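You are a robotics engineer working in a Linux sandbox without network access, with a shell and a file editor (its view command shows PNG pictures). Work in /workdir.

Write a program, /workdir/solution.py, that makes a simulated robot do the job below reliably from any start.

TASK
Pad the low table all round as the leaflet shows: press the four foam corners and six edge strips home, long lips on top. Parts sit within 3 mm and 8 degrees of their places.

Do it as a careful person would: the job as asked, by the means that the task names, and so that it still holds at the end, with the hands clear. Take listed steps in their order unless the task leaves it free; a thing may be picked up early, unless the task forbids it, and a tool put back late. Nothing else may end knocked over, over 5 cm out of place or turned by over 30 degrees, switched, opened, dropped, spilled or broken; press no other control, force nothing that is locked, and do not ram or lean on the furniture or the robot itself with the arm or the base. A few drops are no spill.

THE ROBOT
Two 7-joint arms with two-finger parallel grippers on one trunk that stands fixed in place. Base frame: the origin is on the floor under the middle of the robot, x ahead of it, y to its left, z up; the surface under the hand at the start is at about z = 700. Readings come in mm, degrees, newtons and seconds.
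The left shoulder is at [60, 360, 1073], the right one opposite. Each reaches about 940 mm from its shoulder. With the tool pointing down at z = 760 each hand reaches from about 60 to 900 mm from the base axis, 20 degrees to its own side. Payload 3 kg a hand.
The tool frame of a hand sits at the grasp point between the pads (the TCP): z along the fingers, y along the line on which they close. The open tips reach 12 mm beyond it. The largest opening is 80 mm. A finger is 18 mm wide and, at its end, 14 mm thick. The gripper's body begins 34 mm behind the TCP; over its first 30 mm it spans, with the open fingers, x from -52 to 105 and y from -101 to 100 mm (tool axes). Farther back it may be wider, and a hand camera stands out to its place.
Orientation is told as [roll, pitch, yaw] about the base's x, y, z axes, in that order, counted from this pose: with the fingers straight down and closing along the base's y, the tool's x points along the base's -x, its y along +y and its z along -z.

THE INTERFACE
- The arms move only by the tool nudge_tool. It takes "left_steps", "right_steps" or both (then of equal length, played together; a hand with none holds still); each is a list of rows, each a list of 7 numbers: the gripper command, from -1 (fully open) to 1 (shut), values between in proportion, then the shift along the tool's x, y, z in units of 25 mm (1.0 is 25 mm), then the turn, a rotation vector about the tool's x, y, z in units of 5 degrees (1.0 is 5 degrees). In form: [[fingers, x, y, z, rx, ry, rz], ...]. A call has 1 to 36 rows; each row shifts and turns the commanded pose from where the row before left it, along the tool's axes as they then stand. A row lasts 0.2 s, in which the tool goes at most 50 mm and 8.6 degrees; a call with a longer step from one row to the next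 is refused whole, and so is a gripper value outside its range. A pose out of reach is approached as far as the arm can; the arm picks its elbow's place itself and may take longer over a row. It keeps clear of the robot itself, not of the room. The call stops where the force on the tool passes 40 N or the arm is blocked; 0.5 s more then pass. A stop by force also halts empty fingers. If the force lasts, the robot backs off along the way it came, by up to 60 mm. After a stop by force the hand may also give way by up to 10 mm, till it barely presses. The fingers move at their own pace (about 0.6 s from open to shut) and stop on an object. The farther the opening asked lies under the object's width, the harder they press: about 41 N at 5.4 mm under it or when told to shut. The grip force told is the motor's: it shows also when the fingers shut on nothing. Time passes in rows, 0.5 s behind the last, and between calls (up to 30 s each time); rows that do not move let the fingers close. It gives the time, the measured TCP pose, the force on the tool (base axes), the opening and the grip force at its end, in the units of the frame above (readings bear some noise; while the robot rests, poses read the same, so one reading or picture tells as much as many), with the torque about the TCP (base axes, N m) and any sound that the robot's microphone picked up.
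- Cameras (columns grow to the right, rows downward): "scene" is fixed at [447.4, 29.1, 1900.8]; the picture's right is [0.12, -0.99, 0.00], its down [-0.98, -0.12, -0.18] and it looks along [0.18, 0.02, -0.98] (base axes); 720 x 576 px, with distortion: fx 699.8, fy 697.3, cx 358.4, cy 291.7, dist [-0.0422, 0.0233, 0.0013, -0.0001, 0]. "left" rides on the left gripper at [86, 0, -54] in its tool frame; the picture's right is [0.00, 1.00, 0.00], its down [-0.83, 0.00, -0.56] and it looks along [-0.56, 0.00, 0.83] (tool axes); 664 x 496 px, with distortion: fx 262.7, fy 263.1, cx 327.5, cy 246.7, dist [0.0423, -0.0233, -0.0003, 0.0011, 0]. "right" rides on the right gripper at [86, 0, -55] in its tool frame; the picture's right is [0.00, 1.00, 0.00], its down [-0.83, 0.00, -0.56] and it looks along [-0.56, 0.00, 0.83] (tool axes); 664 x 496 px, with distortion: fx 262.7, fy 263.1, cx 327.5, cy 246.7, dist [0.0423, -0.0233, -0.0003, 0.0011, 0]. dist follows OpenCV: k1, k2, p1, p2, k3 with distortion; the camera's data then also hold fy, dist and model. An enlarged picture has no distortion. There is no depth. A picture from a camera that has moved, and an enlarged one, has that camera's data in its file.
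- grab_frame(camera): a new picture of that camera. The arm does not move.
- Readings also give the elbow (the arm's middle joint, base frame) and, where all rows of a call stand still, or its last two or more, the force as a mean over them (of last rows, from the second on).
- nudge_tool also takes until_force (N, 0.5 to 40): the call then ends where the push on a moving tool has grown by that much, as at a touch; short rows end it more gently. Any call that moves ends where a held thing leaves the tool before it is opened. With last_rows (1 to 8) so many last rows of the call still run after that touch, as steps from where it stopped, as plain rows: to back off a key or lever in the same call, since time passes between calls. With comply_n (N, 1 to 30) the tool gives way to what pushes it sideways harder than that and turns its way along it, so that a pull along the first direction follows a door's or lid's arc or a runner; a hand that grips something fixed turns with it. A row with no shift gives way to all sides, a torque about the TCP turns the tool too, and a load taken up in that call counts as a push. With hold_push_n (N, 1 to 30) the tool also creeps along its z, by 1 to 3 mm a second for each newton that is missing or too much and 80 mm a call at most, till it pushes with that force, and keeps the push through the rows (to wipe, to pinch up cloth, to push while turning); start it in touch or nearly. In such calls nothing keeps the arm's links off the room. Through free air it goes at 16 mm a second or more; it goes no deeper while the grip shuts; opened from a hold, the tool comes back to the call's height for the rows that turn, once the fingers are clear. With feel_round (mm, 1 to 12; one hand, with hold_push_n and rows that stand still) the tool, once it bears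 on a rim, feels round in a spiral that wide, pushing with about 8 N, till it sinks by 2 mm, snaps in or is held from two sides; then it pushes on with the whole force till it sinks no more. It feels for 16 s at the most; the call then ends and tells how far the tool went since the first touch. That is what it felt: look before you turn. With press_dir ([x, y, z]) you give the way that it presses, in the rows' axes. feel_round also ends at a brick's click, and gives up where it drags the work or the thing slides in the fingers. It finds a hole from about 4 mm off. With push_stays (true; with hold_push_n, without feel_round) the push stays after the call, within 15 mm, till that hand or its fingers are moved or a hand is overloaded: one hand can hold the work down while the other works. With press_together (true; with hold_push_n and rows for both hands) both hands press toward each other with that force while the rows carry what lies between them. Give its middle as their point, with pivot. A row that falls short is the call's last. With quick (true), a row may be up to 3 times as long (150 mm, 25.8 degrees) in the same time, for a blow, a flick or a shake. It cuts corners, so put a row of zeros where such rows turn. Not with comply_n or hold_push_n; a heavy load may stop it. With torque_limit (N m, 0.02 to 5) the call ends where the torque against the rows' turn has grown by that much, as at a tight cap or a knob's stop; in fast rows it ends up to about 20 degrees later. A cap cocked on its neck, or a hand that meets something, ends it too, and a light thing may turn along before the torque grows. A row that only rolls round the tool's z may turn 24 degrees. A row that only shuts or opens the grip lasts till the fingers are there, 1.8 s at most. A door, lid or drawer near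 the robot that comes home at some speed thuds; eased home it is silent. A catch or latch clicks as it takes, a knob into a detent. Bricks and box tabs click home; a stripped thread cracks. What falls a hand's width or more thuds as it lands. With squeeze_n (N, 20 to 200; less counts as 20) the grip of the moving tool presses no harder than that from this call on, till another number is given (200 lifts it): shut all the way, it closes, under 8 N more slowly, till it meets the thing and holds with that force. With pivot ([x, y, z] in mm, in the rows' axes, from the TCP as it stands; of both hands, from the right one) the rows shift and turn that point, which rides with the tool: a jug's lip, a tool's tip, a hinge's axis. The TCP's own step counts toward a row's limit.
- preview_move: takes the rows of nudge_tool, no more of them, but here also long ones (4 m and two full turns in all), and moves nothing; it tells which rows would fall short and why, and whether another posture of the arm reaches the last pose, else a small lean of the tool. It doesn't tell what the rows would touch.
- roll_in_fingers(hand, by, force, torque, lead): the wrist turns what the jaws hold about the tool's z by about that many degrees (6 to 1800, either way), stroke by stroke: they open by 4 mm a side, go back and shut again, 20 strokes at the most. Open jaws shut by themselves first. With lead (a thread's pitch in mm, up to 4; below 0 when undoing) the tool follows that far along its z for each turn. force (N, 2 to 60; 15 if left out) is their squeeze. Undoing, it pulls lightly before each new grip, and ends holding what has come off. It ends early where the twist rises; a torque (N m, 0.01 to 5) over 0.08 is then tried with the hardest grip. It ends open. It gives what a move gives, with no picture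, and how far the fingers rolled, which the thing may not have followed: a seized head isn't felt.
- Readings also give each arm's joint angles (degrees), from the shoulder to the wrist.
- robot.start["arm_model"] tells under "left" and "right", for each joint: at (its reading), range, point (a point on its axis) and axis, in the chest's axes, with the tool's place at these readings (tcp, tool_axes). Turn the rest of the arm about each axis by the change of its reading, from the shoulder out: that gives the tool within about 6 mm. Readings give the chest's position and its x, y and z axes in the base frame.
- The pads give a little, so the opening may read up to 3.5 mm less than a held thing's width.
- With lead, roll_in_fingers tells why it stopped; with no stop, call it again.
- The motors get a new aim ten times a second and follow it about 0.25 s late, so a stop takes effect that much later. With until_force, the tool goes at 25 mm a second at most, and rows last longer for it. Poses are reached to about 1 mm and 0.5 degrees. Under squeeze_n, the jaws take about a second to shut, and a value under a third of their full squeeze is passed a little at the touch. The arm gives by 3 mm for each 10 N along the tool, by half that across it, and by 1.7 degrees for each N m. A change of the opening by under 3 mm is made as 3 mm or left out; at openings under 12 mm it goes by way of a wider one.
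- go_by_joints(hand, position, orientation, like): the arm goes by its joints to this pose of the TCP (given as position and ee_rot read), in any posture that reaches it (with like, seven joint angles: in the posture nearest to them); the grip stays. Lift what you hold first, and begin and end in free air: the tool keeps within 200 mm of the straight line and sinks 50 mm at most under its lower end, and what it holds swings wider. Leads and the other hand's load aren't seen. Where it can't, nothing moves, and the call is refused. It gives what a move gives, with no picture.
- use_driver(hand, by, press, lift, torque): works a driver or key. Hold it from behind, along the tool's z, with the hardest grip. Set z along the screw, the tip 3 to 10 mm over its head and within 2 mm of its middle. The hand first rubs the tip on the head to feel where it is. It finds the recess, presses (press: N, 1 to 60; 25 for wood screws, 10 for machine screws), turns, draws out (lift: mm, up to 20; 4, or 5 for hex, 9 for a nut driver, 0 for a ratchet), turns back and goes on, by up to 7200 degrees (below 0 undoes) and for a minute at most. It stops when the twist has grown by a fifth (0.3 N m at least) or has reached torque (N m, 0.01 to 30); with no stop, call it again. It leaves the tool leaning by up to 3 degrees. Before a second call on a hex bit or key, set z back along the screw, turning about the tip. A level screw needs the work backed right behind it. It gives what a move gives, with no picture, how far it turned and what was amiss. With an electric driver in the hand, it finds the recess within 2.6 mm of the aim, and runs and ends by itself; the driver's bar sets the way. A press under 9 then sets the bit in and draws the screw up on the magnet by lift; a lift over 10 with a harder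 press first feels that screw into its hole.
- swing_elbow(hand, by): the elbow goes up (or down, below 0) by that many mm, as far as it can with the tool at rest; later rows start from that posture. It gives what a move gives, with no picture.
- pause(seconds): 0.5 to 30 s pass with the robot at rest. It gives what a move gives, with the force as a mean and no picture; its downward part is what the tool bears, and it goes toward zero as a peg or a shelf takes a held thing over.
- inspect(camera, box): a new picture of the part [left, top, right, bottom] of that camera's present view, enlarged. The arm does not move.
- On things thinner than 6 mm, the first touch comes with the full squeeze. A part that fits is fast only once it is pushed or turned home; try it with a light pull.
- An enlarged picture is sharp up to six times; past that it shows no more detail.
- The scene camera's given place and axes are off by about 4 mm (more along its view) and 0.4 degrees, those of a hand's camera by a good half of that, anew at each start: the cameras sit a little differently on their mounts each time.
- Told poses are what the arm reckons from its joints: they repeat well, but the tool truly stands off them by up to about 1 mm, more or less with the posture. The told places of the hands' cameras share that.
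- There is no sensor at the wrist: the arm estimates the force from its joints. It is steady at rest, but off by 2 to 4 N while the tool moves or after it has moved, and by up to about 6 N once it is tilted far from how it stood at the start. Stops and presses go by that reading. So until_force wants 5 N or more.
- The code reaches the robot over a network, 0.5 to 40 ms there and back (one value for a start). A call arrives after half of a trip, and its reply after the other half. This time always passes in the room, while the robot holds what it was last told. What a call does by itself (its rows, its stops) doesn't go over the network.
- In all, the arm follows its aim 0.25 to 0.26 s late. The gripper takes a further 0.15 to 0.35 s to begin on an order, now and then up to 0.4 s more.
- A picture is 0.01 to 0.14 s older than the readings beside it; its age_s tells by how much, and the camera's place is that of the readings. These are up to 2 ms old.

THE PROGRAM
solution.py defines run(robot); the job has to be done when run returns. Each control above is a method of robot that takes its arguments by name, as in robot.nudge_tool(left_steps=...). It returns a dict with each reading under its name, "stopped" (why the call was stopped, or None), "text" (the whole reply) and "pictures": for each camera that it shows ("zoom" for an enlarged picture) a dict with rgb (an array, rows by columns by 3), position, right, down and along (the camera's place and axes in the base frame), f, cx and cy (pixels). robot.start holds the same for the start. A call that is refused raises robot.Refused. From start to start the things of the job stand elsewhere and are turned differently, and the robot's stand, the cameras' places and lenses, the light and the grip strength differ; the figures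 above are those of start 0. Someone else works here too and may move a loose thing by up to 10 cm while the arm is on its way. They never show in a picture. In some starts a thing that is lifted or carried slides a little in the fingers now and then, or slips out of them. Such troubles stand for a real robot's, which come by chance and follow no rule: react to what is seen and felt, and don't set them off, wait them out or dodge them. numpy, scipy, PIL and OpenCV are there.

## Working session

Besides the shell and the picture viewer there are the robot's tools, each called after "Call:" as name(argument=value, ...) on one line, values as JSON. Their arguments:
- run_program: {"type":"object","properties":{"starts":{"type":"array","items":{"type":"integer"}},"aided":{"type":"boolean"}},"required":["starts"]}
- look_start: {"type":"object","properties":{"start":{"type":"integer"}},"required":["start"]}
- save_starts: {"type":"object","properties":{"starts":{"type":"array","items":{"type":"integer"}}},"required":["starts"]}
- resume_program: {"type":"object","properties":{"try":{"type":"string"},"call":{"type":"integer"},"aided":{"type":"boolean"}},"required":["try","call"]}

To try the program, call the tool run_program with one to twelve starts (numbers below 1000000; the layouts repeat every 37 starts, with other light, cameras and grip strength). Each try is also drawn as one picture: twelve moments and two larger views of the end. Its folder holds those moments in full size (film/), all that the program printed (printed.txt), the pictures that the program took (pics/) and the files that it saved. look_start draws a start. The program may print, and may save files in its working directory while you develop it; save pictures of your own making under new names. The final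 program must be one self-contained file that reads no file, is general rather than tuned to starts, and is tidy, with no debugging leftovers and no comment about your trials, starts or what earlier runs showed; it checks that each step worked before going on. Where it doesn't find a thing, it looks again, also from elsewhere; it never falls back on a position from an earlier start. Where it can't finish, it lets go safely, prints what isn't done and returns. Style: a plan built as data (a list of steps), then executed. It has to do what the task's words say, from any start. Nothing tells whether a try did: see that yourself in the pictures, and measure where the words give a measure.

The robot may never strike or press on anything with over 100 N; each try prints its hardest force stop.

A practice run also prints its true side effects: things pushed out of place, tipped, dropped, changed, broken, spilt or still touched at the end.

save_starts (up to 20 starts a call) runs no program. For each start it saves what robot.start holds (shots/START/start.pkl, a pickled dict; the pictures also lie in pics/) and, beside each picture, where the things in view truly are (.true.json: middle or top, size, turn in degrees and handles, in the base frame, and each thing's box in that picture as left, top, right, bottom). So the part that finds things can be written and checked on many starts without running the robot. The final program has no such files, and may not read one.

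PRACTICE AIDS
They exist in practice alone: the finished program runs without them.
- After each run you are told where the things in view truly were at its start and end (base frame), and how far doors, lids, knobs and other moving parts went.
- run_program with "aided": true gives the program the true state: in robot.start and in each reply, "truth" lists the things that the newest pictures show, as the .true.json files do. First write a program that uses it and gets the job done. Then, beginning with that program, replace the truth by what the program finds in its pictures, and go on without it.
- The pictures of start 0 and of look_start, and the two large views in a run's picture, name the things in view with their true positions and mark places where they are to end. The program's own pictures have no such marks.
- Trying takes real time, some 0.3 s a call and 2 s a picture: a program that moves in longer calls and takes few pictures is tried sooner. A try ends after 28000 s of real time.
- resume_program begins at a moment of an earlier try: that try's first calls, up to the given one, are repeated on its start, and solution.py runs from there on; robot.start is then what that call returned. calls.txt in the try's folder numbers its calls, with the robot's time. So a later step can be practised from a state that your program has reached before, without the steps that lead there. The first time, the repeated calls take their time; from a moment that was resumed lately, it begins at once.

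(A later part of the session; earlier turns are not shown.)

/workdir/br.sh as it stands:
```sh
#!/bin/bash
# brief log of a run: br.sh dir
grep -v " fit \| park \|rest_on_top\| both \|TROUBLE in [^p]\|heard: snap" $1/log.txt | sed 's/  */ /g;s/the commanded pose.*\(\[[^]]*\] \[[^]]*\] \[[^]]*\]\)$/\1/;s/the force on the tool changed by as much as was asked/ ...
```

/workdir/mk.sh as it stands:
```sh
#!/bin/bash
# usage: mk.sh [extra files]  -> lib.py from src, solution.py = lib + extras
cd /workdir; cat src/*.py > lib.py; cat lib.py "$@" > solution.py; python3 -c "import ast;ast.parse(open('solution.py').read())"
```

```bash
cd /workdir; cat src/e_sight.py src/ee_search.py src/i_room.py
```

```text
# ---------------------------------------------------------------- seeing

PINK = np.array([0.29, 0.03])  # the foam's log red/green and log green/blue
FINGER = Solid(box_points((-9.5, -0.5, -8), (9.5, 15, 10), 99),
               np.vstack([box_points((-10, 4, -8), (10, 16, -5), 99), box_points((-11, 8, -36), (11, 28, -22), 99)]))
PALM = Solid(box_points((-14, -104, -70), (14, 104, -34), 999))


@dataclass(eq=False)
class Camera:
    """What has been learned about a camera: how its mount is off, and its colour cast."""
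    pose: np.ndarray = field(default_factory=shift)
    cast: np.ndarray = field(default_factory=lambda: np.zeros(2))


class View:
    """A picture without distortion, and where the robot was when it was taken."""

    def __init__(self, picture, camera, hands, owner):
        self.camera, self.owner = camera, owner
        self.focal = np.array([picture["f"], picture.get("fy", picture["f"])])
        self.centre = np.array([picture["cx"], picture["cy"]])
        matrix = np.r_[np.c_[np.diag(self.focal), self.centre], [[0, 0, 1]]]
        self.size = np.array(picture["rgb"].shape[1::-1])
        maps = cv2.initUndistortRectifyMap(matrix, np.array(picture["dist"]), None, matrix, self.size, cv2.CV_32FC1)
        self.rgb = cv2.remap(np.float32(picture["rgb"]), *maps, cv2.INTER_LINEAR, borderMode=cv2.BORDER_REPLICATE)
        self.told = shift(*picture["position"])
        self.told[:3, :3] = Rotation.from_matrix(np.c_[picture["right"], picture["down"], picture["along"]]).as_matrix()
        self.tools = {hand: hand.pose for hand in hands}
        self.openings = {hand: hand.opening for hand in hands}
        self.widths = {hand: hand.opening + 2 + 0.1 * hand.read("gripper_force") for hand in hands}
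        self.beads = np.vstack([np.c_[hand.arm.spheres(hand.joints)[0], hand.arm.beads[:, 3]]
                                for hand in hands if hand is not owner])
        self.classify()

    def chroma(self):
        logs = np.log(cv2.GaussianBlur(self.rgb, (0, 0), 0.7) + 4)
        return logs[..., :2] - logs[..., 1:]

    def learn_cast(self):
        """Takes the camera's colour cast from the bright foam in this picture."""
        chroma, bright = self.chroma(), self.rgb[..., 0]
        foam = (chroma[..., 0] - chroma[..., 1] > 0.13) & (chroma[..., 0] > 0.16) & (bright > 70)
        foam = cv2.erode(np.uint8(foam), np.ones((5, 5))) > 0
        if foam.sum() > 400:
            self.camera.cast = np.median(chroma[foam & (bright > np.median(bright[foam]))], axis=0) - PINK
            self.classify()

    def classify(self):
        """How much each pixel, from 0 to 1, has the foam's and the table's colour."""
        gains = np.float32(np.exp([-self.camera.cast[0], 0, self.camera.cast[1]]))
        red, green, blue = np.moveaxis(cv2.GaussianBlur(self.rgb, (0, 0), 0.8) * gains, 2, 0)
        pink = red - green - 0.8 * np.maximum(green - blue, 0)
        foam = pink[pink > 0.12 * green + 5]
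        pink /= 0.8 * np.median(foam) if len(foam) > 200 else 0.2 * green.mean() + 4
        overexposed = self.rgb[..., 0] > 243
        for _ in range(12):
            pink = np.where(overexposed, cv2.dilate(pink, np.ones((5, 5))), pink)
        yellow = np.minimum(green - blue - 0.8 * np.maximum(red - green, 0), 4 * (red - green) + 0.2 * green) / (0.2 * green + 6)
        shaded_yellow = np.minimum(np.log((green + 4) / (blue + 4)) - 0.36, np.log((red + 4) / (green + 4))) / 0.16
        self.colours = {"pink": np.clip(pink, 0, 1), "yellow": np.clip(np.maximum(yellow, shaded_yellow), 0, 1)}

    @property
    def pose(self):
        return self.told @ self.camera.pose

    def frame_of(self, thing):
        """Where the thing was, in the camera's frame."""
        if thing.carrier in self.tools:
            squash = np.diag([1, min(1, self.widths[thing.carrier] / thing.grip.width), 1, 1])
            return inverse(self.pose) @ self.tools[thing.carrier] @ squash @ thing.pose
        return inverse(self.pose) @ thing.place

    def pixels(self, points):
        """Where points of the camera's frame show."""
        return self.centre + self.focal * points[..., :2] / np.maximum(points[..., 2:], 1)

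    def rays(self, pixels):
        return np.c_[(pixels - self.centre) / self.focal, np.ones(len(pixels))]

    def inside(self, pixels, margin=10):
        return ((pixels > margin) & (pixels < self.size - 1 - margin)).all(axis=-1)

    def read(self, image, pixels):
        grid = np.float32(pixels).reshape(len(pixels), -1, 2)
        values = [cv2.remap(image, grid[k:k + 30000], None, cv2.INTER_LINEAR) for k in range(0, len(grid), 30000)]
        return np.concatenate(values).reshape(pixels.shape[:-1] + image.shape[2:])

    def robot_depth(self, rays):
        """How far along each ray the robot itself gets in the way."""
        centres = apply(inverse(self.pose), self.beads[:, :3])
        along = unit(rays) @ centres.T
        covered = ((centres ** 2).sum(axis=1) - along ** 2 < (self.beads[:, 3] + 8) ** 2) & (along > 0)
        depth = np.where(covered, along - self.beads[:, 3], np.inf).min(axis=1) / np.linalg.norm(rays, axis=1)
        if self.owner:
            tool, half = inverse(self.pose) @ self.tools[self.owner], self.openings[self.owner] / 2
            for solid, frame in ((PALM, tool), (FINGER, tool @ shift(y=half)),
                                 (FINGER, tool @ turn("z", 180) @ shift(y=half))):
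                depth = np.minimum(depth, cast(solid, frame, rays)[0])
        return depth

    def render(self, pixels, things):
        """For each pixel: the depth, the number of the thing that shows (-1 for none) and its normal."""
        rays = self.rays(pixels)
        hits = [cast(thing.solid, self.frame_of(thing), rays) for thing in things]
        depths, normals = map(np.array, zip(*hits))
        first, each = depths.argmin(axis=0), np.arange(len(rays))
        return depths[first, each], np.where(np.isfinite(depths[first, each]), first, -1), normals[first, each]

    def outline(self, thing, things):
        """Points of the thing where its colour should end in this picture, and the way across that edge."""
        frame = self.frame_of(thing)
        edges, outward = thing.solid.outline(np.linalg.inv(frame)[:3, 3])
        marks = np.cumsum(np.linalg.norm(edges[:, 1] - edges[:, 0], axis=1))
        along = np.arange(0.5, marks[-1], 3.0 if thing.kind == "table" else 2.0)
        edge = np.searchsorted(marks, along)
        way = unit(edges[edge, 1] - edges[edge, 0])
        points = edges[edge, 1] - way * (marks[edge] - along)[:, None]
        seen = apply(frame, points)
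        pixels = self.pixels(seen)
        across = unit(self.pixels(apply(frame, points + 0.1 * way)) - pixels) @ [[0, 1], [-1, 0]]
        across *= np.sign(((self.pixels(apply(frame, points + 0.1 * outward[edge])) - pixels) * across).sum(axis=1))[:, None]
        keep = np.flatnonzero((seen[:, 2] > 15) & self.inside(pixels, 12))
        keep = keep[np.unique((pixels[keep] // 4) @ (1, 999), return_index=True)[1]]
        if len(keep):
            probes = np.vstack([pixels[keep] + offset * across[keep] for offset in (-3, -0.7, 1, 3.5)])
            depth, shown, _ = self.render(probes, things)
            shown = shown.reshape(4, -1)
            alike = np.array([other.colour == thing.colour for other in things] + [False])
            front = depth.reshape(4, -1)[2:] > seen[keep, 2] - 15
            free = self.robot_depth(self.rays(probes)).reshape(4, -1) > seen[keep, 2] + 25
            keep = keep[(shown[:2] == things.index(thing)).all(axis=0) & ~alike[shown[2:]].any(axis=0)
                        & front.all(axis=0) & free.all(axis=0)]
        return points[keep], across[keep]

    def find_edges(self, pixels, across, colour, reach):
        """How far across each pixel the colour really ends, and whether it was found to end."""
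        steps = np.arange(-reach - 3, reach + 4)
        line = self.read(self.colours[colour], pixels[:, None] + steps[:, None] * across[:, None])
        sums = line[:, :-2] + line[:, 1:-1] + line[:, 2:]
        fall = (sums[:, :-4] - sums[:, 4:]) / 3
        best = (fall * np.exp(-0.5 * (steps[3:-3] / (1.5 * reach)) ** 2)).argmax(axis=1)
        offset = steps[3:-3][best].astype(float)
        fall, before = fall[np.arange(len(best)), best], sums[np.arange(len(best)), best] / 3
        found = (fall > np.maximum(0.5 * before, 0.25)) & self.inside(pixels + offset[:, None] * across)
        for span in (3.0, 2.0):
            fine = offset[:, None] + np.linspace(-span, span, 13)
            line = self.read(self.rgb, pixels[:, None] + fine[..., None] * across[:, None]) ** 1.6
            change = (np.diff(line, axis=1) ** 2).sum(axis=2) + 1e-6
            offset = (change * (fine[:, 1:] + fine[:, :-1]) / 2).sum(axis=1) / change.sum(axis=1)
        return offset, found


def cast(solid, frame, rays):
    back = np.linalg.inv(frame)
    depth, normals = solid.hit(back[:3, 3], rays @ back[:3, :3].T)
    return depth, normals @ frame[:3, :3].T


def pixel_slope(view, seen, across):
    """How many pixels each point goes across its edge for a millimetre along each of the camera's axes."""
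    slope = across * view.focal / seen[:, 2:]
    return np.c_[slope, -(slope * seen[:, :2]).sum(axis=1) / seen[:, 2]]


def match_edges(view, thing, things, reach, focus):
    """Points of the thing's outline, for each the line in the picture on which it should lie, and how much it counts."""
    points, across = view.outline(thing, things)
    if not len(points):
        return points, across, np.zeros(0), np.zeros(0), 0
    pixels = view.pixels(apply(view.frame_of(thing), points))
    offset, found = view.find_edges(pixels, across, thing.colour, reach)
    counts = np.ones(len(points))
    if focus is not None:
        counts /= 1 + (np.linalg.norm(apply(thing.place, points) - focus, axis=1) / 115) ** 4
    return points[found], across[found], ((pixels * across).sum(axis=1) + offset)[found], counts[found], counts.sum()


def fit(doubts, views, things, reaches=(12, 6, 3, 2), focus=None):
    """Moves things and camera mounts until the outlines lie on the pictures' edges, above all near the focus.

    doubts gives, for each that may move, how far it may be off along and about its own axes.
    Returns the share of the outlines that then fit, and how many points that are.
    """
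    free = list(doubts)
    first = [item.pose for item in free]
    weights = np.concatenate([1 / np.r_[doubt[:3], np.radians(doubt[3:])] for doubt in doubts.values()])
    moving = [thing for thing in things if thing.colour and (thing in doubts or thing.carrier in doubts)]
    for reach in reaches:
        edges = [(view, thing, *match_edges(view, thing, things, reach, focus)) for view in views for thing in moving]
        for _ in range(3):
            rows = [np.diag(weights)]
            errors = [weights * np.concatenate([untwist(inverse(a) @ item.pose) for a, item in zip(first, free)])]
            good = 0
            for view, thing, points, across, lines, counts, _ in edges:
                seen = apply(view.frame_of(thing), points)
                error = (view.pixels(seen) * across).sum(axis=1) - lines
                slope = pixel_slope(view, seen, across)
                row = np.zeros((len(points), len(weights)))
                for k, item in enumerate(free):
                    if item in (thing, thing.carrier, view.camera):
                        frame, sign = (shift(), -1) if item is view.camera else (view.frame_of(item), 1)
                        local = sign * slope @ frame[:3, :3]
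                        row[:, 6 * k:6 * k + 6] = np.c_[local, np.cross(apply(inverse(frame), seen), local)]
                trust = 0.5 * counts / np.sqrt(1 + (3 * error / reach) ** 2)
                rows.append(row * trust[:, None])
                errors.append(error * trust)
                good += counts @ (np.abs(error) < np.maximum(1.2, 0.7 * view.focal[0] / seen[:, 2]))
            step = np.linalg.lstsq(np.vstack(rows), -np.concatenate(errors), rcond=None)[0]
            for k, item in enumerate(free):
                item.pose = item.pose @ twist(step[6 * k:6 * k + 6])
    return good / max(sum(each[-1] for each in edges), 1), int(good)


# Straight pieces of the outline of a wide open finger, on the face that the camera sees (tool y, z).
FINGER_OUTLINE = [((44.0, 9.2), (52.5, 9.2)), ((54.5, 7.0), (54.5, -4.5)), ((56.8, -8.4), (66.0, -21.4))]


def align_camera(view):
    """Finds where a hand's camera sits from the open fingers against the table's top; tells whether they fit."""
    ends = np.array([[(9.0, side * y, z) for y, z in line] for line in FINGER_OUTLINE for side in (1, -1)])
    points = np.linspace(ends[:, 0], ends[:, 1], 10).reshape(-1, 3)
    inward = np.cross(np.tile(unit(ends[:, 1] - ends[:, 0]), (10, 1)), (1, 0, 0)) * np.sign(points[:, 1:2])
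    for reach in (18, 18, 8, 3, 2):
        tool = inverse(view.pose) @ view.tools[view.owner]
        seen = apply(tool, points)
        pixels = view.pixels(seen)
        along = unit(view.pixels(apply(tool, points + 0.1 * np.cross(inward, (1, 0, 0)))) - pixels)
        across = along @ [[0, 1], [-1, 0]]
        across *= np.sign(((view.pixels(apply(tool, points + 0.1 * inward)) - pixels) * across).sum(axis=1))[:, None]
        offset, found = view.find_edges(pixels, across, "yellow", reach)
        slope = pixel_slope(view, seen, across)
        step = least_squares(lambda x: np.r_[(slope @ x + offset)[found], x / 20], np.zeros(3), loss="soft_l1").x
        view.camera.pose = view.camera.pose @ shift(*step)
    return (found & (np.abs(offset) < 1)).mean() > 0.7


# ---------------------------------------------------------------- searching

CELL = 4.0
CELLS = np.stack(np.meshgrid(np.arange(220, 1040, CELL), np.arange(-680, 760, CELL), indexing="ij"), axis=-1)


def from_above(views, colour, level, things):
    """A map of a level plane: 1 where the pictures show the colour, -1 where they do not, 0 where it is hidden."""
    cells = np.c_[CELLS.reshape(-1, 2), np.full(CELLS[..., 0].size, level)]
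    votes, voters = np.zeros(len(cells)), np.zeros(len(cells))
    for view in views:
        seen = apply(inverse(view.pose), cells)
        pixels = view.pixels(seen)
        shown = np.flatnonzero(view.inside(pixels) & (seen[:, 2] > 50))
        shown = shown[view.robot_depth(view.rays(pixels[shown])) > seen[shown, 2]]
        if things:
            shown = shown[view.render(pixels[shown], things)[0] > seen[shown, 2] + 20]
        weight = 1 / seen[shown, 2] ** 2
        votes[shown] += weight * (2 * view.read(view.colours[colour], pixels[shown]) - 1)
        voters[shown] += weight
    return np.float32(votes / np.maximum(voters, 1e-12)).reshape(CELLS.shape[:2])


def matches(chart, solid, level):
    """The places on the map where the solid's outline from above fits, the best first."""
    size = int(np.linalg.norm(solid.high) / CELL) + 7
    cells = CELL * np.mgrid[-size:size + 1, -size:size + 1].reshape(2, -1).T
    yaws = np.arange(0, 360, 240 / size)
    scores = []
    for yaw in yaws:
        depth = cast(solid, shift(z=1e4) @ turn("z", yaw), np.c_[cells / 1e4, np.ones(len(cells))])[0]
        inside = np.float32(np.isfinite(depth)).reshape(2 * size + 1, -1)
        around = cv2.dilate(inside, np.ones((11, 11))) - cv2.dilate(inside, np.ones((5, 5)))
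        scores.append(cv2.filter2D(chart, -1, 0.6 * inside / inside.sum() - 0.4 * around / around.sum()))
    yaws, scores = yaws[np.argmax(scores, axis=0)], np.max(scores, axis=0)
    while scores.max() > 0.4:
        spot = np.unravel_index(scores.argmax(), scores.shape)
        yield shift(*CELLS[spot], level) @ turn("z", yaws[spot])
        scores[np.linalg.norm(CELLS - CELLS[spot], axis=2) < 32] = 0


# ---------------------------------------------------------------- what the robot knows of the room

BENCH = 700.0
WANTED = {"strip": 6, "corner": 4}


class Room:
    def __init__(self, body):
        self.body = body
        self.cameras = {hand: Camera() for hand in body.hands}
        self.table = None
        self.guards = []
        self.fixtures = []

    @property
    def things(self):
        return [self.table, Thing("legs", shift(), self.table), *self.fixtures, *self.guards] if self.table else []

    def carried_by(self, carrier):
        return [guard for guard in self.guards if guard.carrier is carrier]

    def missing(self, kind):
        return WANTED[kind] - sum(guard.kind == kind for guard in self.guards)

    def on_top(self, pose):
        x, y, z = apply(inverse(self.table.pose), pose[:3, 3])
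        return abs(x) < TOP_SIZE[0] / 2 and abs(y) < TOP_SIZE[1] / 2 and z > 0

    def look(self, hand):
        picture = self.body.call("grab_frame", camera=hand.name)["pictures"][hand.name]
        return View(picture, self.cameras[hand], self.body.hands, hand)

    def refit(self, thing, views, doubt, reaches=(12, 6, 3, 2), focus=None):
        """Corrects the thing's pose by the pictures; leaves it and tells so if they do not show it there."""
        before = thing.pose
        share, count = fit({thing: doubt}, views, self.things, reaches, focus)
        if share < 0.5 or count < 20:
            thing.pose = before
            return False
        return True

    def find_table(self, views):
        known = self.table is not None
        self.table = self.table or Thing("table", shift(z=BENCH + TABLE_HEIGHT))
        if known and self.refit(self.table, views, (10, 10, 5, 3, 3, 5), (20, 10, 5, 3, 2)):
            return True
        before = self.table.pose
        chart = from_above(views, "yellow", before[2, 3], [])
        for pose in itertools.islice(matches(chart, self.table.solid, before[2, 3]), 3):
            self.table.pose = pose @ turn("z", 180 * (pose[:3, 0] @ before[:3, 0] < 0))
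            if self.refit(self.table, views, (30, 30, 20, 8, 8, 8), (25, 12, 6, 3, 2)):
                return True
        self.table.pose = before
        self.table = self.table if known else None
        return False

    def find_guards(self, views):
        """Looks for the missing guards round the table's feet and on its top."""
        top = self.table.pose[2, 3] + TOP_SIZE[2] / 2
        for ground, kind in itertools.product((top - TABLE_HEIGHT + 4, top), WANTED):
            if self.missing(kind):
                chart = from_above(views, "pink", ground + FOAM / 2, self.things)
                for pose in matches(chart, SOLIDS[kind], ground + FOAM / 2):
                    if self.missing(kind) and (ground < top or self.on_top(pose)):
                        found = self.identify(kind, pose, views)
                        self.guards += [guard for _, guard in sorted(found, key=lambda each: -each[0] - 0.25 * each[1].upright)[:1]]

    def identify(self, kind, pose, views, instead_of=None):
        """Tries each way of lying at this place; returns the guards that fit and how well, the best first."""
        others = [thing for thing in self.things if thing is not instead_of]
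        level = shift(*pose[:3, 3]) @ turn("z", heading(pose[:, 1]) - 90)
        found = []
        for roll, yaw in itertools.product(ROLLS[kind], (0, 180)):
            guard = Thing(kind, level @ turn("z", yaw) @ turn("y", roll))
            share, count = fit({guard: (12, 12, 12, 4, 4, 12)}, views, others + [guard], (8, 4, 2))
            alone = room_for(spread_over(guard.pose, 0.7 * guard.solid.points), [each for each in others if each in self.guards])[0] > 0
            if share > 0.62 and count >= 25 and alone:
                found.append((share, guard))
        return sorted(found, key=lambda each: -each[0])

    def turn_strips_alike(self):
        """From afar a strip hardly shows where it is open; until a closer look it counts as lying like most."""
        strips = [guard for guard in self.guards if guard.kind == "strip"]
        mouths = sum(strip.pose[:3, 0] for strip in strips)
        for strip in strips:
            strip.pose = strip.pose @ turn("z", 180 * (strip.pose[:3, 0] @ mouths < 0))

    def keep_off_leaflet(self):
        """The leaflet leans back from just behind the guards, between their two groups."""
        x, y, z = np.array([guard.pose[:3, 3] for guard in self.guards]).T
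        self.fixtures = [Thing("leaflet", shift(x.max() + 80, (y.min() + y.max()) / 2, np.median(z) - FOAM / 2))]
```

```bash
cd /workdir; cat src/f_routes.py src/g_grips.py src/h_choices.py
```

```text
# ---------------------------------------------------------------- keeping clear

def spread_over(poses, points):
    """The points of a frame at each of its poses."""
    poses = np.asarray(poses).reshape(-1, 4, 4)
    return np.einsum("nij,pj->npi", poses[:, :3, :3], points) + poses[:, None, :3, 3]


def apply_each(poses, point):
    return spread_over(poses, [point])[:, 0]


def room_for(points, things, radii=0.0):
    """For each row of points, the least distance to any of the things."""
    room = np.full(len(points), 1e3)
    for thing in things:
        room = np.minimum(room, (thing.solid.distance(apply(inverse(thing.place), points)) - radii).min(axis=1))
    return room


def room_for_arm(arm, poses, joints, things):
    """The least distance of the gripper's body and of the arm's links from the things."""
    links = arm.beads[:, 3] > 45
    return np.minimum(room_for(spread_over(poses, HAND_SHELL), things),
                      room_for(arm.spheres(joints)[:, links], things, arm.beads[links, 3]))


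def room_between(arm, joints, other, other_joints):
    """The least distance between two arms, for each pair of their postures."""
    theirs = other.spheres(other_joints)
    radii = arm.beads[:, 3, None] + np.tile(other.beads[:, 3], len(theirs))
    return np.array([(cdist(mine, theirs.reshape(-1, 3)) - radii).min(axis=0).reshape(len(theirs), -1).min(axis=1)
                     for mine in arm.spheres(joints)])


def swing(start, goal, long_way):
    """Poses from start to goal, turning about the upright either way round."""
    first, last = heading(start[:3, 1]), heading(goal[:3, 1])
    yaw = wrap(last - first)
    yaw -= 360 * np.sign(yaw) * long_way
    unturned = shift(*goal[:3, 3]) @ turn("z", -yaw) @ shift(*-goal[:3, 3]) @ goal
    length, angle = gap(start, unturned)
    count = int(np.ceil(max(length / 40, (abs(yaw) + angle) / 8, 1)))
    way = [between(start, unturned, (k + 1) / count) for k in range(count)]
    for k, pose in enumerate(way):
        pose[:3, :3] = turn("z", yaw * (k + 1) / count)[:3, :3] @ pose[:3, :3]
    return way


def follow(arm, way, joints):
    """The postures along a way, or None where the arm cannot follow it."""
    postures = []
    for pose in way:
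        joints, there = arm.solve(pose, joints, rounds=6, elbow_up=0)
        if not there[0] or arm.slack(joints)[0] < 3:
            return None
        postures.append(joints[0])
    return np.array(postures)


def routes(arm, start, goal, cruise):
    """Ways up from the start, across and down to the goal, the plainest first."""
    side = arm.points[0] * (1, 0.9, 1) + (430, 0, 0)
    for extra, detour in ((0, False), (-40, False), (90, False), (0, True), (200, False), (120, True)):
        up, over = (raised(pose, max(cruise + extra - pose[2, 3], 0)) for pose in (start, goal))
        for long_way in (False, True):
            across = swing(up, over, long_way)
            if detour:
                middle = across[len(across) // 2]
                middle = shift(*(side - middle[:3, 3]) * (1, 1, 0)) @ middle
                across = swing(up, middle, False) + swing(middle, over, False)
            yield divide([start, up], 35, 8) + across + divide([over, goal], 35, 8)


def plan_route(hand, goal, cruise, things):
    """A way to the goal that keeps the arm and its load off the things and the other arm, or None."""
    other = hand.body.other(hand)
    held = [thing for thing in things if thing.carrier is hand]
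    others = [thing for thing in things if thing.carrier is not hand]
    load = np.vstack([finger_shell(hand.asked)] + [apply(thing.pose, thing.solid.points) for thing in held])
    for way in routes(hand.arm, hand.pose, goal, cruise):
        poses = [hand.pose] + way
        joints = follow(hand.arm, poses, hand.joints)
        if joints is not None:
            rooms = (room_between(hand.arm, joints, other.arm, other.joints)[:, 0],
                     room_for_arm(hand.arm, poses, joints, others), room_for(spread_over(poses, load), others))
            if all(room.min() > min(20, room[0] - 4, room[-1] - 4) for room in rooms) and rooms[0][-1] > 8:
                return way
    return None


# ---------------------------------------------------------------- grips and seats

BEST_LEAN = {"strip": 21, "corner": 10}
SQUEEZE = {"strip": 19.0, "corner": 27.0}  # how far the fingers squash the foam
ROLLS = {"strip": (0, 64, -86, -118, -170), "corner": (0, 180)}  # the ways in which a guard can lie, upright first


@dataclass(eq=False)
class Grip:
    pose: np.ndarray  # of the tool, in the guard's frame
    width: float
    cost: float

    @property
    def opening(self):
        return min(80.0, self.width + 14)


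def leg_frame(leg):
    """The frame of a corner's leg, with x towards its end."""
    return shift(CORNER_TIP) @ turn("z", 45 * leg) @ shift(y=-20 * leg)


def grip_along_x(kind, frame, lean, rake, flip, tip=None):
    """A grip from above in this frame of the guard; the hand leans against x and is raked sideways.

    The finger on the x side ends at the height tip; without one, the fingers reach almost to the ground.
    """
    across, _, backward = turn("y", -lean)[:3, :3].T
    points = apply(inverse(frame), SOLIDS[kind].points)
    back, front = (points @ across).min(), (points @ across).max()
    tool = turn("y", -lean) @ turn("x", -rake * flip) @ turn("z", 90 * flip) @ FINGERS_DOWN
    tool = shift(*across * (back + front) / 2) @ tool
    if tip is None:
        rise = points[:, 2].min() + 5 - apply(tool, finger_shell(front - back + 14))[:, 2].min()
    else:
        fingers = apply(tool, finger_shell(front - back - 6.5))
        rise = tip - fingers[fingers @ across > (back + front) / 2, 2].min()
    return frame @ shift(*backward * rise / backward[2]) @ tool, front - back


def grips_on(kind):
    """Grips in which a guard can be pushed home: the finger on the open side stays over the table's top.

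    A strip is taken across, a corner between the end of one leg and the back of the other.
    The hand leans outwards, so that the pads face each other through the foam.
    """
    if kind == "strip":
        options = itertools.product((15, 20), (-15, 0, 15, 30), (1, -1), [0])
    else:
        options = itertools.product((9, 12), (-10, 0, 15, 30), (1, -1), (1, -1))
    for lean, rake, flip, leg in options:
        frame, tip, poorly_seen = (leg_frame(leg), 8.3, flip != leg) if leg else (shift(), 7.0, 0.5 * (rake > 0))
        cost = (rake / 30) ** 2 + ((lean - BEST_LEAN[kind]) / 7) ** 2 + poorly_seen
        yield Grip(*grip_along_x(kind, frame, lean, rake, flip, tip), cost)


def holds_on(kind):
    """Grips that only serve to lift a guard which has tipped over or lies in a tight place."""
    if kind == "strip":
        frames = [shift(y=along) @ turn("y", -roll) for roll in ROLLS[kind] for along in (0, -44, 44)]
    else:
        frames = [leg_frame(leg) @ turn("x", roll) for roll in ROLLS[kind] for leg in (1, -1)]
    for frame, lean, rake, flip in itertools.product(frames, (-14, 0, 14), (-15, 0, 15, 30, 45), (1, -1)):
        tip = -5.0 if frame[2, 2] > 0.9 else None
        yield Grip(*grip_along_x(kind, frame, lean, rake, flip, tip), (rake / 40) ** 2 + (lean / 25) ** 2)


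GRIPS = {kind: list(grips_on(kind)) for kind in ROLLS}
HOLDS = {kind: list(holds_on(kind)) for kind in ROLLS}


def finger_gap(guard):
    """How far the fingers that hold a guard stay over the table's top when the guard is at its seat."""
    points = apply(inverse(guard.pose), finger_shell(guard.grip.width))
    if guard.kind == "strip":
        over_top = points[:, 0] > SLOT_END
    else:
        over_top = points[:, 0] - np.abs(points[:, 1]) > CORNER_TIP + 15
    return points[over_top, 2].min(initial=FOAM) - TOP_SIZE[2] / 2


def slid(guard):
    """Whether a guard has sunk or tipped in the fingers so far that it should be taken anew."""
    step = untwist(guard.grip.pose @ guard.pose)
    return step[2] < -6 or np.degrees(np.linalg.norm(step[3:5])) > 10 or finger_gap(guard) < -2.5


@dataclass(eq=False)
class Block:
    pose: np.ndarray  # of the tool, in the table's frame
    outward: np.ndarray
    opening: float
    cost: float

    def at(self, table, out=0.0, up=0.0):
        return table.pose @ shift(*out * self.outward + up * UP) @ self.pose


@dataclass(eq=False)
class Seat:
    name: str
    kind: str
    pose: np.ndarray  # of the guard, in the table's frame
    neighbour: int = 0  # on which side along the guard's y it has its only neighbour, if it has just one
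    earlier: list = None
    blocks: list = None

    def at(self, table, out=0.0, up=0.0):
        return table.pose @ self.pose @ shift(-out, 0, up)


def table_with(table, seats):
    """The table and its legs, with guards on these seats."""
    return [table, Thing("legs", shift(), table), *(Thing(seat.kind, seat.pose, table) for seat in seats)]


def blocks_behind(kind, place, things):
    """Ways to set the fingers just behind the edge, or astride the corner, at a guard's place on the table."""
    if kind == "corner":
        options = itertools.product([30], [0], range(-24, 37, 12), [0], (0, 180))
    else:
        options = [*itertools.product([50], (0, -35, 35), (-20, -5, 10, 25), [0], (0, 180)),
                   *itertools.product([0], [0], [10], range(-30, 31, 15), (90, -90))]
    blocks = []
    for opening, aside, lean, rake, yaw in options:
        finger = [(x, opening / 2 + y, z) for x in (-9, 9) for z in range(-20, 13) for y in (0, max(14, 9.2 - 0.8 * z))]
        fingers = np.array([finger, np.multiply(finger, (1, -1, 1))])
        pose = place @ shift(-60, aside, -1) @ turn("y", -lean) @ turn("x", rake) @ turn("z", yaw) @ FINGERS_DOWN
        for _ in range(8):
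            room = room_for(apply(pose, fingers), things) - 1.2
            pose = shift(*room.min() * place[:3, 0]) @ pose
        if room.max() < 1 or not opening:
            cost = (lean / 30) ** 2 + (rake / 35) ** 2 + (aside / 45) ** 2 + 0.4 * (not opening)
            blocks.append(Block(pose, -place[:3, 0], opening, cost))
    return blocks


def leaflet():
    """The seats in the leaflet's order."""
    x, y = TOP_SIZE[:2] / 2 - 6.0
    inset = -CORNER_TIP / np.sqrt(2) - FOAM / 2
    ends = (("one", 1), ("the other", -1))

    def corners(title, side):
        return [Seat(f"{name} corner of the {title} long side", "corner",
                     shift(end * (x - inset), side * (y - inset)) @ turn("z", heading((-end, -side))))
                for name, end in ends]

    def long_strips(title, side):
        return [Seat(f"{name} strip of the {title} long side", "strip",
                     shift(end * (STRIP_LENGTH / 2 + 0.4), side * y) @ turn("z", -90 * side), side * (end > 0))
                for name, end in ends]

    short_strips = [Seat(f"the strip of {name} short side", "strip", shift(end * x) @ turn("z", 90 + 90 * end))
                    for name, end in ends]
    seats = (corners("first", -1) + long_strips("first", -1) + corners("second", 1) + short_strips
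             + long_strips("second", 1))
    for number, seat in enumerate(seats):
        seat.earlier = seats[:number]
        across = turn("z", 180) @ seat.pose
        if seat.kind == "strip":
            across = seat.pose @ shift(-2 * seat.pose[:3, 3] @ seat.pose[:3, 0]) @ turn("z", 180)
        seat.blocks = blocks_behind(seat.kind, across, table_with(Thing("table", shift()), seat.earlier))
    return seats


# ---------------------------------------------------------------- choosing

OUTSIDE = {"strip": 40.0, "corner": 34.0}  # how far from its seat a guard comes down to the table's height
HOVER = 80.0
STAND_OFF = 110.0  # how far from a guard the hand waits that is to take it over
OUT_OF_QUESTION = 1e3
RELAY = 4.0  # what it costs to stand a guard on the table's top on the way and take it anew
NEAREST_FOOT = 365.0  # no foot of the table is set down nearer to the robot, where the bench ends


def ease(hand, poses, things, opening=None):
    """Postures for these tool poses, and how awkward or tight each is."""
    poses = np.asarray(poses).reshape(-1, 4, 4)
    joints, cost = np.zeros((len(poses), 7)), np.full(len(poses), np.inf)
    near = np.linalg.norm(apply_each(poses, (0, 0, -207)) - hand.arm.points[0], axis=1) < 830
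    if near.any():
        joints[near], cost[near] = hand.arm.reach(poses[near])
    near = np.isfinite(cost)
    if near.any():
        room = room_for_arm(hand.arm, poses[near], joints[near], things)
        if opening is not None:
            room = np.minimum(room, 10 + room_for(spread_over(poses[near], finger_shell(opening)), things))
        cost[near] += np.where(room < 5, np.inf, (np.maximum(16 - room, 0) / 10) ** 2)
    return joints, cost


def backdrop_poses(hand, table):
    """Tool poses in which the hand's camera sees the open fingers against the table's top, the easiest first."""
    options = list(itertools.product((-60, 0, 60), (-30, 0, 30), range(-90, 91, 15), (28, 12)))
    poses = np.array([shift(*apply(table.pose, (x, y, 0))) @ turn("z", yaw) @ turn("y", pitch) @ FINGERS_DOWN
                      @ shift(68, 0, -43) for x, y, yaw, pitch in options])
    rims = [(0, y, z) for y in (-70, 70) for z in (-22, 14)]
    eyes, rims = np.split(spread_over(inverse(table.pose) @ poses, [(86, 0, -54), *rims]), [1], axis=1)
    behind = eyes + (rims - eyes) * eyes[..., 2:] / (eyes - rims)[..., 2:]
    beyond = np.maximum(np.abs(behind[..., :2]) - TOP_SIZE[:2] / 2, 0).sum(axis=(1, 2))
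    cost = ease(hand, poses, [table], 80)[1] + (beyond / 40) ** 2
    cost += [(np.hypot(x, y) / 300) ** 2 + (yaw / 300) ** 2 for x, y, yaw, _ in options]
    return [poses[k] for k in np.argsort(cost) if np.isfinite(cost[k])]


def rate_blocks(hand, blocks, postures, table, things):
    """For each posture of the other arm, how hard it is for this hand to take up each of the blocks."""
    poses = [block.at(table, *stop) for stop in ((0, 0), (8, HOVER)) for block in blocks]
    joints, cost = ease(hand, poses, things)
    usable = np.tile(np.isfinite(cost).reshape(2, -1).all(axis=0), 2)
    room = np.zeros((len(postures), len(cost)))
    if usable.any():
        room[:, usable] = room_between(hand.body.other(hand).arm, postures, hand.arm, joints[usable])
    cost = cost + np.where(room < 14, np.inf, (np.maximum(65 - room, 0) / 28) ** 2)
    return cost.reshape(len(postures), 2, -1).max(axis=1) + [block.cost for block in blocks]


def rate_seat(hand, seat, table, others, blocked=True):
    """For each grip, how hard it is to bring a guard to this seat while the other hand backs the table up."""
    stops = [seat.at(table, *stop) for stop in ((0, 0), (OUTSIDE[seat.kind], 0), (OUTSIDE[seat.kind], HOVER))]
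    poses = [stop @ grip.pose for stop in stops for grip in GRIPS[seat.kind]]
    things = table_with(table, seat.earlier) + others
    joints, cost = ease(hand, poses, things)
    cost = cost.reshape(len(stops), -1).max(axis=0)
    usable = np.flatnonzero(np.isfinite(cost))
    if blocked and len(usable):
        postures = joints.reshape(len(stops), -1, 7)[::2, usable].reshape(-1, 7)
        blocks = rate_blocks(hand.body.other(hand), seat.blocks, postures, table, things).reshape(2, len(usable), -1)
        cost[usable] += blocks.max(axis=0).min(axis=1) / 2
    return cost


def rate_pick(hand, guard, things, grips=None):
    """For each grip, how hard it is to take this guard from where it lies."""
    grips = grips or GRIPS[guard.kind]
    things = [thing for thing in things if thing is not guard]
    lifted = spread_over([raised(guard.pose, height) for height in range(50, 160, 10)], guard.solid.points)
    tools = guard.pose @ np.array([grip.pose for grip in grips])
    usable = (tools[:, 2, 2] < -0.65) & (room_for(lifted, things).min() > 6)
    cost = np.where(usable, [grip.cost for grip in grips], np.inf)
    if usable.any():
        poses = [raised(tool, height) for tool in tools[usable] for height in (0, 45, 90, 135)]
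        opening = np.median([grip.opening for grip, use in zip(grips, usable) if use])
        cost[usable] += ease(hand, poses, things + [floor_under(guard)], opening)[1].reshape(-1, 4).max(axis=1)
    return cost


def spots_on(table, kind):
    """Poses in which a guard stands upright on the table's top; a strip lies along the slope, where it cannot roll."""
    yaws = (90, -90, 60, -60, 120, -120) if kind == "strip" else range(0, 360, 45)
    return [table.pose @ shift(x, 0, (TOP_SIZE[2] + FOAM) / 2) @ turn("z", yaw) for x in (0, -75, 75) for yaw in yaws]


def rate_spots(hand, spots, kind, tool, things):
    """How hard it is to set a guard down at each spot, with the tool at this pose on it."""
    taken = room_for(spread_over(spots, SOLIDS[kind].points), [thing for thing in things if thing.colour == "pink"]) < 25
    poses = [raised(spot @ tool, height) for spot in spots for height in (0, 60)]
    return ease(hand, poses, things)[1].reshape(-1, 2).max(axis=1) + np.where(taken, np.inf, 0)


def rate_onward(hands, spots, seat, table, others, things):
    """For each spot, how hard it is to take a guard from there to the seat."""
    at_seat = {hand: rate_seat(hand, seat, table, others) for hand in hands}
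    at_seat = {hand: cost for hand, cost in at_seat.items() if np.isfinite(cost).any()}
    return np.array([min([(cost + rate_pick(hand, Thing(seat.kind, spot), things)).min() for hand, cost in at_seat.items()]
                         + [OUT_OF_QUESTION]) for spot in spots])


def plan_handover(giver, hold, kind, table, things):
    """How the other hand can take a guard from the giver: the cost, the guard's pose over the table and the grip."""
    taker, opening = giver.body.other(giver), hold.opening
    shape = Solid(*HAND_PIECES, *finger_pieces(opening), *finger_pieces(hold.width - SQUEEZE[kind]))
    options = []
    for grip in GRIPS[kind] + [each for each in HOLDS[kind] if each.pose[2, 2] < -0.8]:
        approach = [inverse(hold.pose) @ grip.pose @ shift(z=-back) for back in (0, 20, 45)]
        room = shape.distance(spread_over(approach, np.vstack([HAND_SHELL, finger_shell(grip.opening)]))).min()
        if room > 5:
            apart = (grip.pose - hold.pose)[:3, 2] * giver.arm.side
            across = twist(np.r_[0, 0, 0, Rotation.align_vectors([(0, 1, 0)], [apart])[0].as_rotvec()])
            options += [(grip.cost / 2 + (max(15 - room, 0) / 8) ** 2,
                         shift(540, 0, table.pose[2, 3] + 190) @ turn("z", yaw) @ turn("y", pitch) @ across, grip)
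                        for yaw in (0, -25, 25) for pitch in range(0, 360, 30)]
    if not options:
        return np.inf, None, None
    cost, meetings, grips = map(np.array, zip(*options))
    tools = meetings @ np.array([grip.pose for grip in grips])
    giving, giver_cost = ease(giver, meetings @ hold.pose, things)
    waiting, taker_cost = ease(taker, tools @ shift(z=-STAND_OFF), things)
    cost = cost + giver_cost + np.maximum(taker_cost, ease(taker, tools, things)[1])
    for k in np.argsort(cost):
        if np.isinf(cost[k]) or room_between(giver.arm, giving[k], taker.arm, waiting[k])[0, 0] > 15:
            return cost[k], meetings[k], grips[k]
    return np.inf, None, None


def best_hold(hands, guard, table, things):
    """The hand and the hold with which a guard can best be lifted and then stood on the table, or None."""
    holds, others = HOLDS[guard.kind], [thing for thing in things if thing is not guard]
    options = [(cost, hand, hold) for hand in hands
               for cost, hold in zip(rate_pick(hand, guard, things, holds), holds) if np.isfinite(cost)]
    best = np.inf, None
    for cost, hand, hold in sorted(options, key=lambda each: each[0]):
        if cost > best[0] - 1.5:
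            break
        onward = rate_spots(hand, spots_on(table, guard.kind), guard.kind, hold.pose, others).min()
        if np.isinf(onward):
            onward = plan_handover(hand, hold, guard.kind, table, others)[0]
        best = min(best, (cost + onward, (hand, hold)), key=lambda each: each[0])
    return best[1]


def floor_under(guard):
    return Thing("floor", shift(z=apply(guard.pose, guard.solid.points)[:, 2].min()))


def share_out(hands, seats, guards, table, others, picks):
    """Gives each seat a guard, a hand and a grip so that all go as easily as may be, above all the first.

    picks(seat, hand, guard) rates the grips on a guard.  Returns for each seat the cost, the hand, the guard,
    the grip and whether the guard has to be set down on the way.
    """
    options = {}
    nothing = (OUT_OF_QUESTION, None, None, None, False)
    for seat in seats:
        direct = {hand: rate_seat(hand, seat, table, others) for hand in hands}
        relayed = RELAY + min(cost.min() for cost in direct.values())
        for hand, guard in itertools.product(hands, guards):
            if guard.kind == seat.kind:
                cost = np.minimum(direct[hand], relayed) + picks(seat, hand, guard)
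                best = cost.argmin()
                if cost[best] < options.get((seat, guard), nothing)[0]:
                    options[seat, guard] = cost[best], hand, guard, GRIPS[guard.kind][best], direct[hand][best] > relayed
    costs = np.reshape([options.get((seat, guard), nothing)[0] for seat in seats for guard in guards], (len(seats), -1))
    costs[0] -= OUT_OF_QUESTION * (costs[0] < OUT_OF_QUESTION)
    given = dict(zip(*linear_sum_assignment(costs)))
    return [options.get((seat, guards[given[k]]), nothing) if k in given else nothing for k, seat in enumerate(seats)]


def bearing_poses(table, filled):
    """Poses of the left and the right hand in which the table's top rests between their slanted fingers."""
    quarter = max(range(4), key=lambda k: (table @ turn("z", 90 * k))[1, 0])
    fingers = np.array([(0, -42, 0), (0, 42, 0)])
    for half_turn in (0, 180):
        side = turn("z", 90 * quarter + half_turn) @ shift(TOP_SIZE[quarter % 2] / 2)
        padded = room_for(apply(side, fingers)[:, None], [Thing(seat.kind, seat.pose) for seat in filled]) < 8
        rims = fingers + np.where(padded[:, None], (8.5, 0, -9.6), (-3.5, 0, -TOP_SIZE[2] / 2))
        rim = twist(np.r_[rims.mean(axis=0), np.cross((0, 1, 0), unit(rims[1] - rims[0]))])
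        yield table @ side @ rim @ turn("y", 25) @ turn("z", 180) @ FINGERS_DOWN @ shift(9, 0, 2)


def moved(pose, by, yaw):
    return shift(*(pose[:3, 3] + by)) @ turn("z", yaw) @ shift(*-pose[:3, 3]) @ pose


def out_of_place(pose, home):
    return np.linalg.norm((pose - home)[:2, 3]) > 45 or abs(wrap(heading(pose[:, 0]) - heading(home[:, 0]))) > 27


def rate_all_picks(hands, guard, things):
    """rate_pick for both hands; where no grip fits but a hold does, every grip is to be had at a price."""
    costs = {(hand, guard): rate_pick(hand, guard, things) for hand in hands}
    if np.isinf(list(costs.values())).all():
        price = RELAY + min(rate_pick(hand, guard, things, HOLDS[guard.kind]).min() for hand in hands)
        costs = {pair: np.full(len(cost), price) for pair, cost in costs.items()}
    return costs


def best_work_place(hands, seats, guards, table, fixtures, asides):
    """The pose nearest to the table's own in which these seats and the guards are within easy reach."""
    def bother(move):
        length, yaw = np.hypot(*move[:2]), move[2]
        return 0.3 * any(move) + 0.4 * (length > 45) + (length / 250) ** 2 + (yaw / 70) ** 2

    moves = itertools.product((0, -35, -65, -95, -125, -155, 45), {0, *asides}, (0, 12, -12, 23, -23))
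    best = np.inf, table.pose
    for move in sorted(moves, key=bother):
        if bother(move) >= best[0]:
            break
        there = Thing("table", moved(table.pose, (*move[:2], 0), move[2]))
        things = table_with(there, seats[-1].earlier) + fixtures
        total = bother(move)
        if any(move):
            crowded = any(room_for(spread_over(guard.pose, guard.solid.points), things)[0] < 25 for guard in guards)
            if crowded or apply(there.pose, SOLIDS["legs"].points)[:, 0].min() < NEAREST_FOOT:
                continue
            total += sum(ease(hand, pose, fixtures)[1][0] / 4 for hand, pose in zip(hands, bearing_poses(there.pose, [])))
        far = max((seat for seat in seats if seat.kind == "strip"), key=lambda seat: seat.at(there)[0, 3])
        if total + min(rate_seat(hand, far, there, fixtures, blocked=False).min() for hand in hands) - 0.9 >= best[0]:
            continue
        picks = {pair: cost for guard in guards for pair, cost in rate_all_picks(hands, guard, things).items()}
        costs = [cost for cost, *_ in share_out(hands, seats, guards, there, fixtures, lambda _, *pair: picks[pair])]
        total += np.linalg.norm(np.clip(np.subtract(costs, 1.0), 0, 20))
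        best = min(best, (total, there.pose), key=lambda each: each[0])
    return best[1]
```

```bash
cd /workdir; ls runs | tail -15; W=150 ./br.sh runs/039_start25 | tail -32; cat res.py x6.py
```

```text
037_start16
038_start36
039_start12
039_start19
039_start20
039_start21
039_start24
039_start25
039_start26
039_start27
039_start29
039_start31
039_start36
039_start4
040_start31
 #498 push_home True past 2.83 F -3.41 [ 0.5 -3.8 0.2] hold [-2.1 5.2 2.1] curve -13:9 -10:4 -9:4 -7:4 -6:6 -6:6 -4:7 -3:7 -1:6 -1:7 -0:10/0.1 0:11/0.
 #498 push_on aside 0.0
#504 t=623 pad the strip other short side
 #504 choose left [711.5 414.5 739.6] grip 12 
 #509 examine True err [ 2. -1.8 1.9] dyaw -0.1 tilt 0.5/90 0.99 0.82 0.84 0.83 0.78 0.81 0.8 0.82
 #526 take_places block 2 err [1.3 0.1 0.2] dyaw -0.3 tilt 0.4/0
 #560 stopped in row 6 (left hand): touch; [] [-1.8, 0.8, 2.4] [0.7, -1.4, 0.5]
 #574 push_home True past 2.37 F -4.41 [-1.4 4.4 1.1] hold [ 1. -0.9 -0.1] curve -13:1 -13:5 -12:7 -11:10/0.0 -9:7 -7:4 -5:4 -4:4 -3:4 -1:5 1:5 1:6 2:
 #574 push_on aside 0.0
#580 t=716 pad one strip second long side
 #581 choose left [783.4 414.4 735.5] grip 2 
 #586 examine True err [ 1.9 -1.7 2.5] dyaw -0.1 tilt 0.3/90 1.0 0.82 0.73 0.85 0.8 0.82 0.85 0.78
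 #600 take_places block 2 err [ 0.5 -0.5 2.4] dyaw 0.2 tilt 0.4/0
 #645 push_home True past 2.96 F -0.46 [-3.4 5.6 2.2] hold [-0.1 -1.3 0.6] curve -10:6 -9:5 -8:5 -7:7 -6:7 -4:7 -4:9 -3:9 -1:10/0.1 1:8 2:8 3:9/-0.0 3
 #645 push_on aside 0.0
#651 t=809 pad the other strip second long side
 #653 by joints [-16.4 -5.3 0.6 123.4 0.3 61.7 -80.9] 814.2
 #653 choose left [856.4 414.3 733.9] grip 10 
 #658 examine True err [ 1.9 -2.4 2.5] dyaw -0.1 tilt 0.7/90 1.0 0.88 0.79 0.76 0.84 0.83 0.86 0.83
 #674 take_places block 2 err [ 1.4 -1.2 0.7] dyaw -0.5 tilt 0.4/0
 #716 push_home True past 1.26 F -3.98 [3. 2.7 1.6] hold [-0.7 0.3 0.8] curve -14:8 -12:8 -12:8 -7:3 -6:4 -4:5 -4:5 -3:6 -1:5 0:5 1:7 2:8 2:5 1:3
 #716 push_on aside 0.0
#722 t=905 put_table_back
#722 t=905 carry_table 
 TROUBLE in put_table_back the table is not where it was set down
#736 t=934 recover
#736 t=934 search
 #737 stopped in row 6 (left hand): the force on the tool passed its limit at 46 N (the readings are from after the ['heard: thud'] [0.1, 0.5, -0.7] [
#737 t=938 recover
#737 t=938 search
#741 t=946 put_table_back
#741 t=946 withdraw
"""usage: res.py run look script  -> solution.py that restores the job's state at that look and runs script's test(job)"""
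import sys, pickle, base64, subprocess, re
run, n, script = sys.argv[1], int(sys.argv[2]), sys.argv[3]
R = {r['n']: r for r in pickle.load(open(f'runs/{run}/rec.pkl', 'rb'))}
r = R[max(k for k in R if k <= n)]
first = next(iter(R.values()))['reading']
state = dict(r, reading=None, model=first['arm_model'], n=n)
def plain(x):
    import numpy as np
    if isinstance(x, np.ndarray): return ('A', x.tolist())
    if isinstance(x, np.generic): return x.item()
    if isinstance(x, dict): return {k: plain(v) for k, v in x.items()}
    if isinstance(x, (list, tuple)): return [plain(v) for v in x]
    return x
open('restore.py', 'w').write(f'''
def unplain(x):
    if isinstance(x, tuple): return np.array(x[1])
    if isinstance(x, dict): return {{k: unplain(v) for k, v in x.items()}}
    if isinstance(x, list): return [unplain(v) for v in x]
    return x
STATE = unplain({plain(state)!r})
def restored(robot):
    robot.start['arm_model'] = STATE['model']
    job = Job(robot); room = job.room; H = {{h.name: h for h in job.hands}}; T = STATE['things']; job.body.n = STATE['n']
    JOB.append(job)
    for k, (p, c) in STATE['cams'].items(): room.cameras[H[k]].pose, room.cameras[H[k]].cast = p, c
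    room.table = Thing('table', T[0][1])
    room.guards = [Thing(k, p, {{'table': room.table, **H}}.get(c), w and (Grip(*w, 0) if isinstance(w, list) else Grip(inverse(p), w, 0))) for k, p, c, w in T[2:] if k != 'leaflet']
    room.fixtures = [Thing(k, p) for k, p, c, w in T[2:] if k == 'leaflet']
    for g in room.carried_by(room.table): job.filled[min(job.seats, key=lambda s: gap(s.pose, g.pose)[0])] = g
    job.home = STATE.get('home', room.table.pose)
    for h in job.hands:
        held = room.carried_by(h)
        h.asked = STATE['asked'][h.name] if 'asked' in STATE else held[0].width - 6.5 if held else h.opening
        h.squeezing = bool(held)
    return job
def run(robot):
    try: test(restored(robot))
    except Exception: log(traceback.format_exc()); raise
    finally: pickle.dump(REC, open('rec.pkl', 'wb'))
''')
subprocess.run(['./mk.sh', 'hook.py', 'restore.py', script])


def test(job):
    for seat in job.open_seats[:STEPS]:
        for attempt in range(4):
            try:
                if attempt or FIRST_RECOVER and seat is job.open_seats[0] and not hasattr(job, 'did'):
                    job.did = True
                    job.recover()
                job.pad(seat)
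                break
            except Trouble as t:
                log('T', t)
        else:
            return
STEPS, FIRST_RECOVER = 2, True
```

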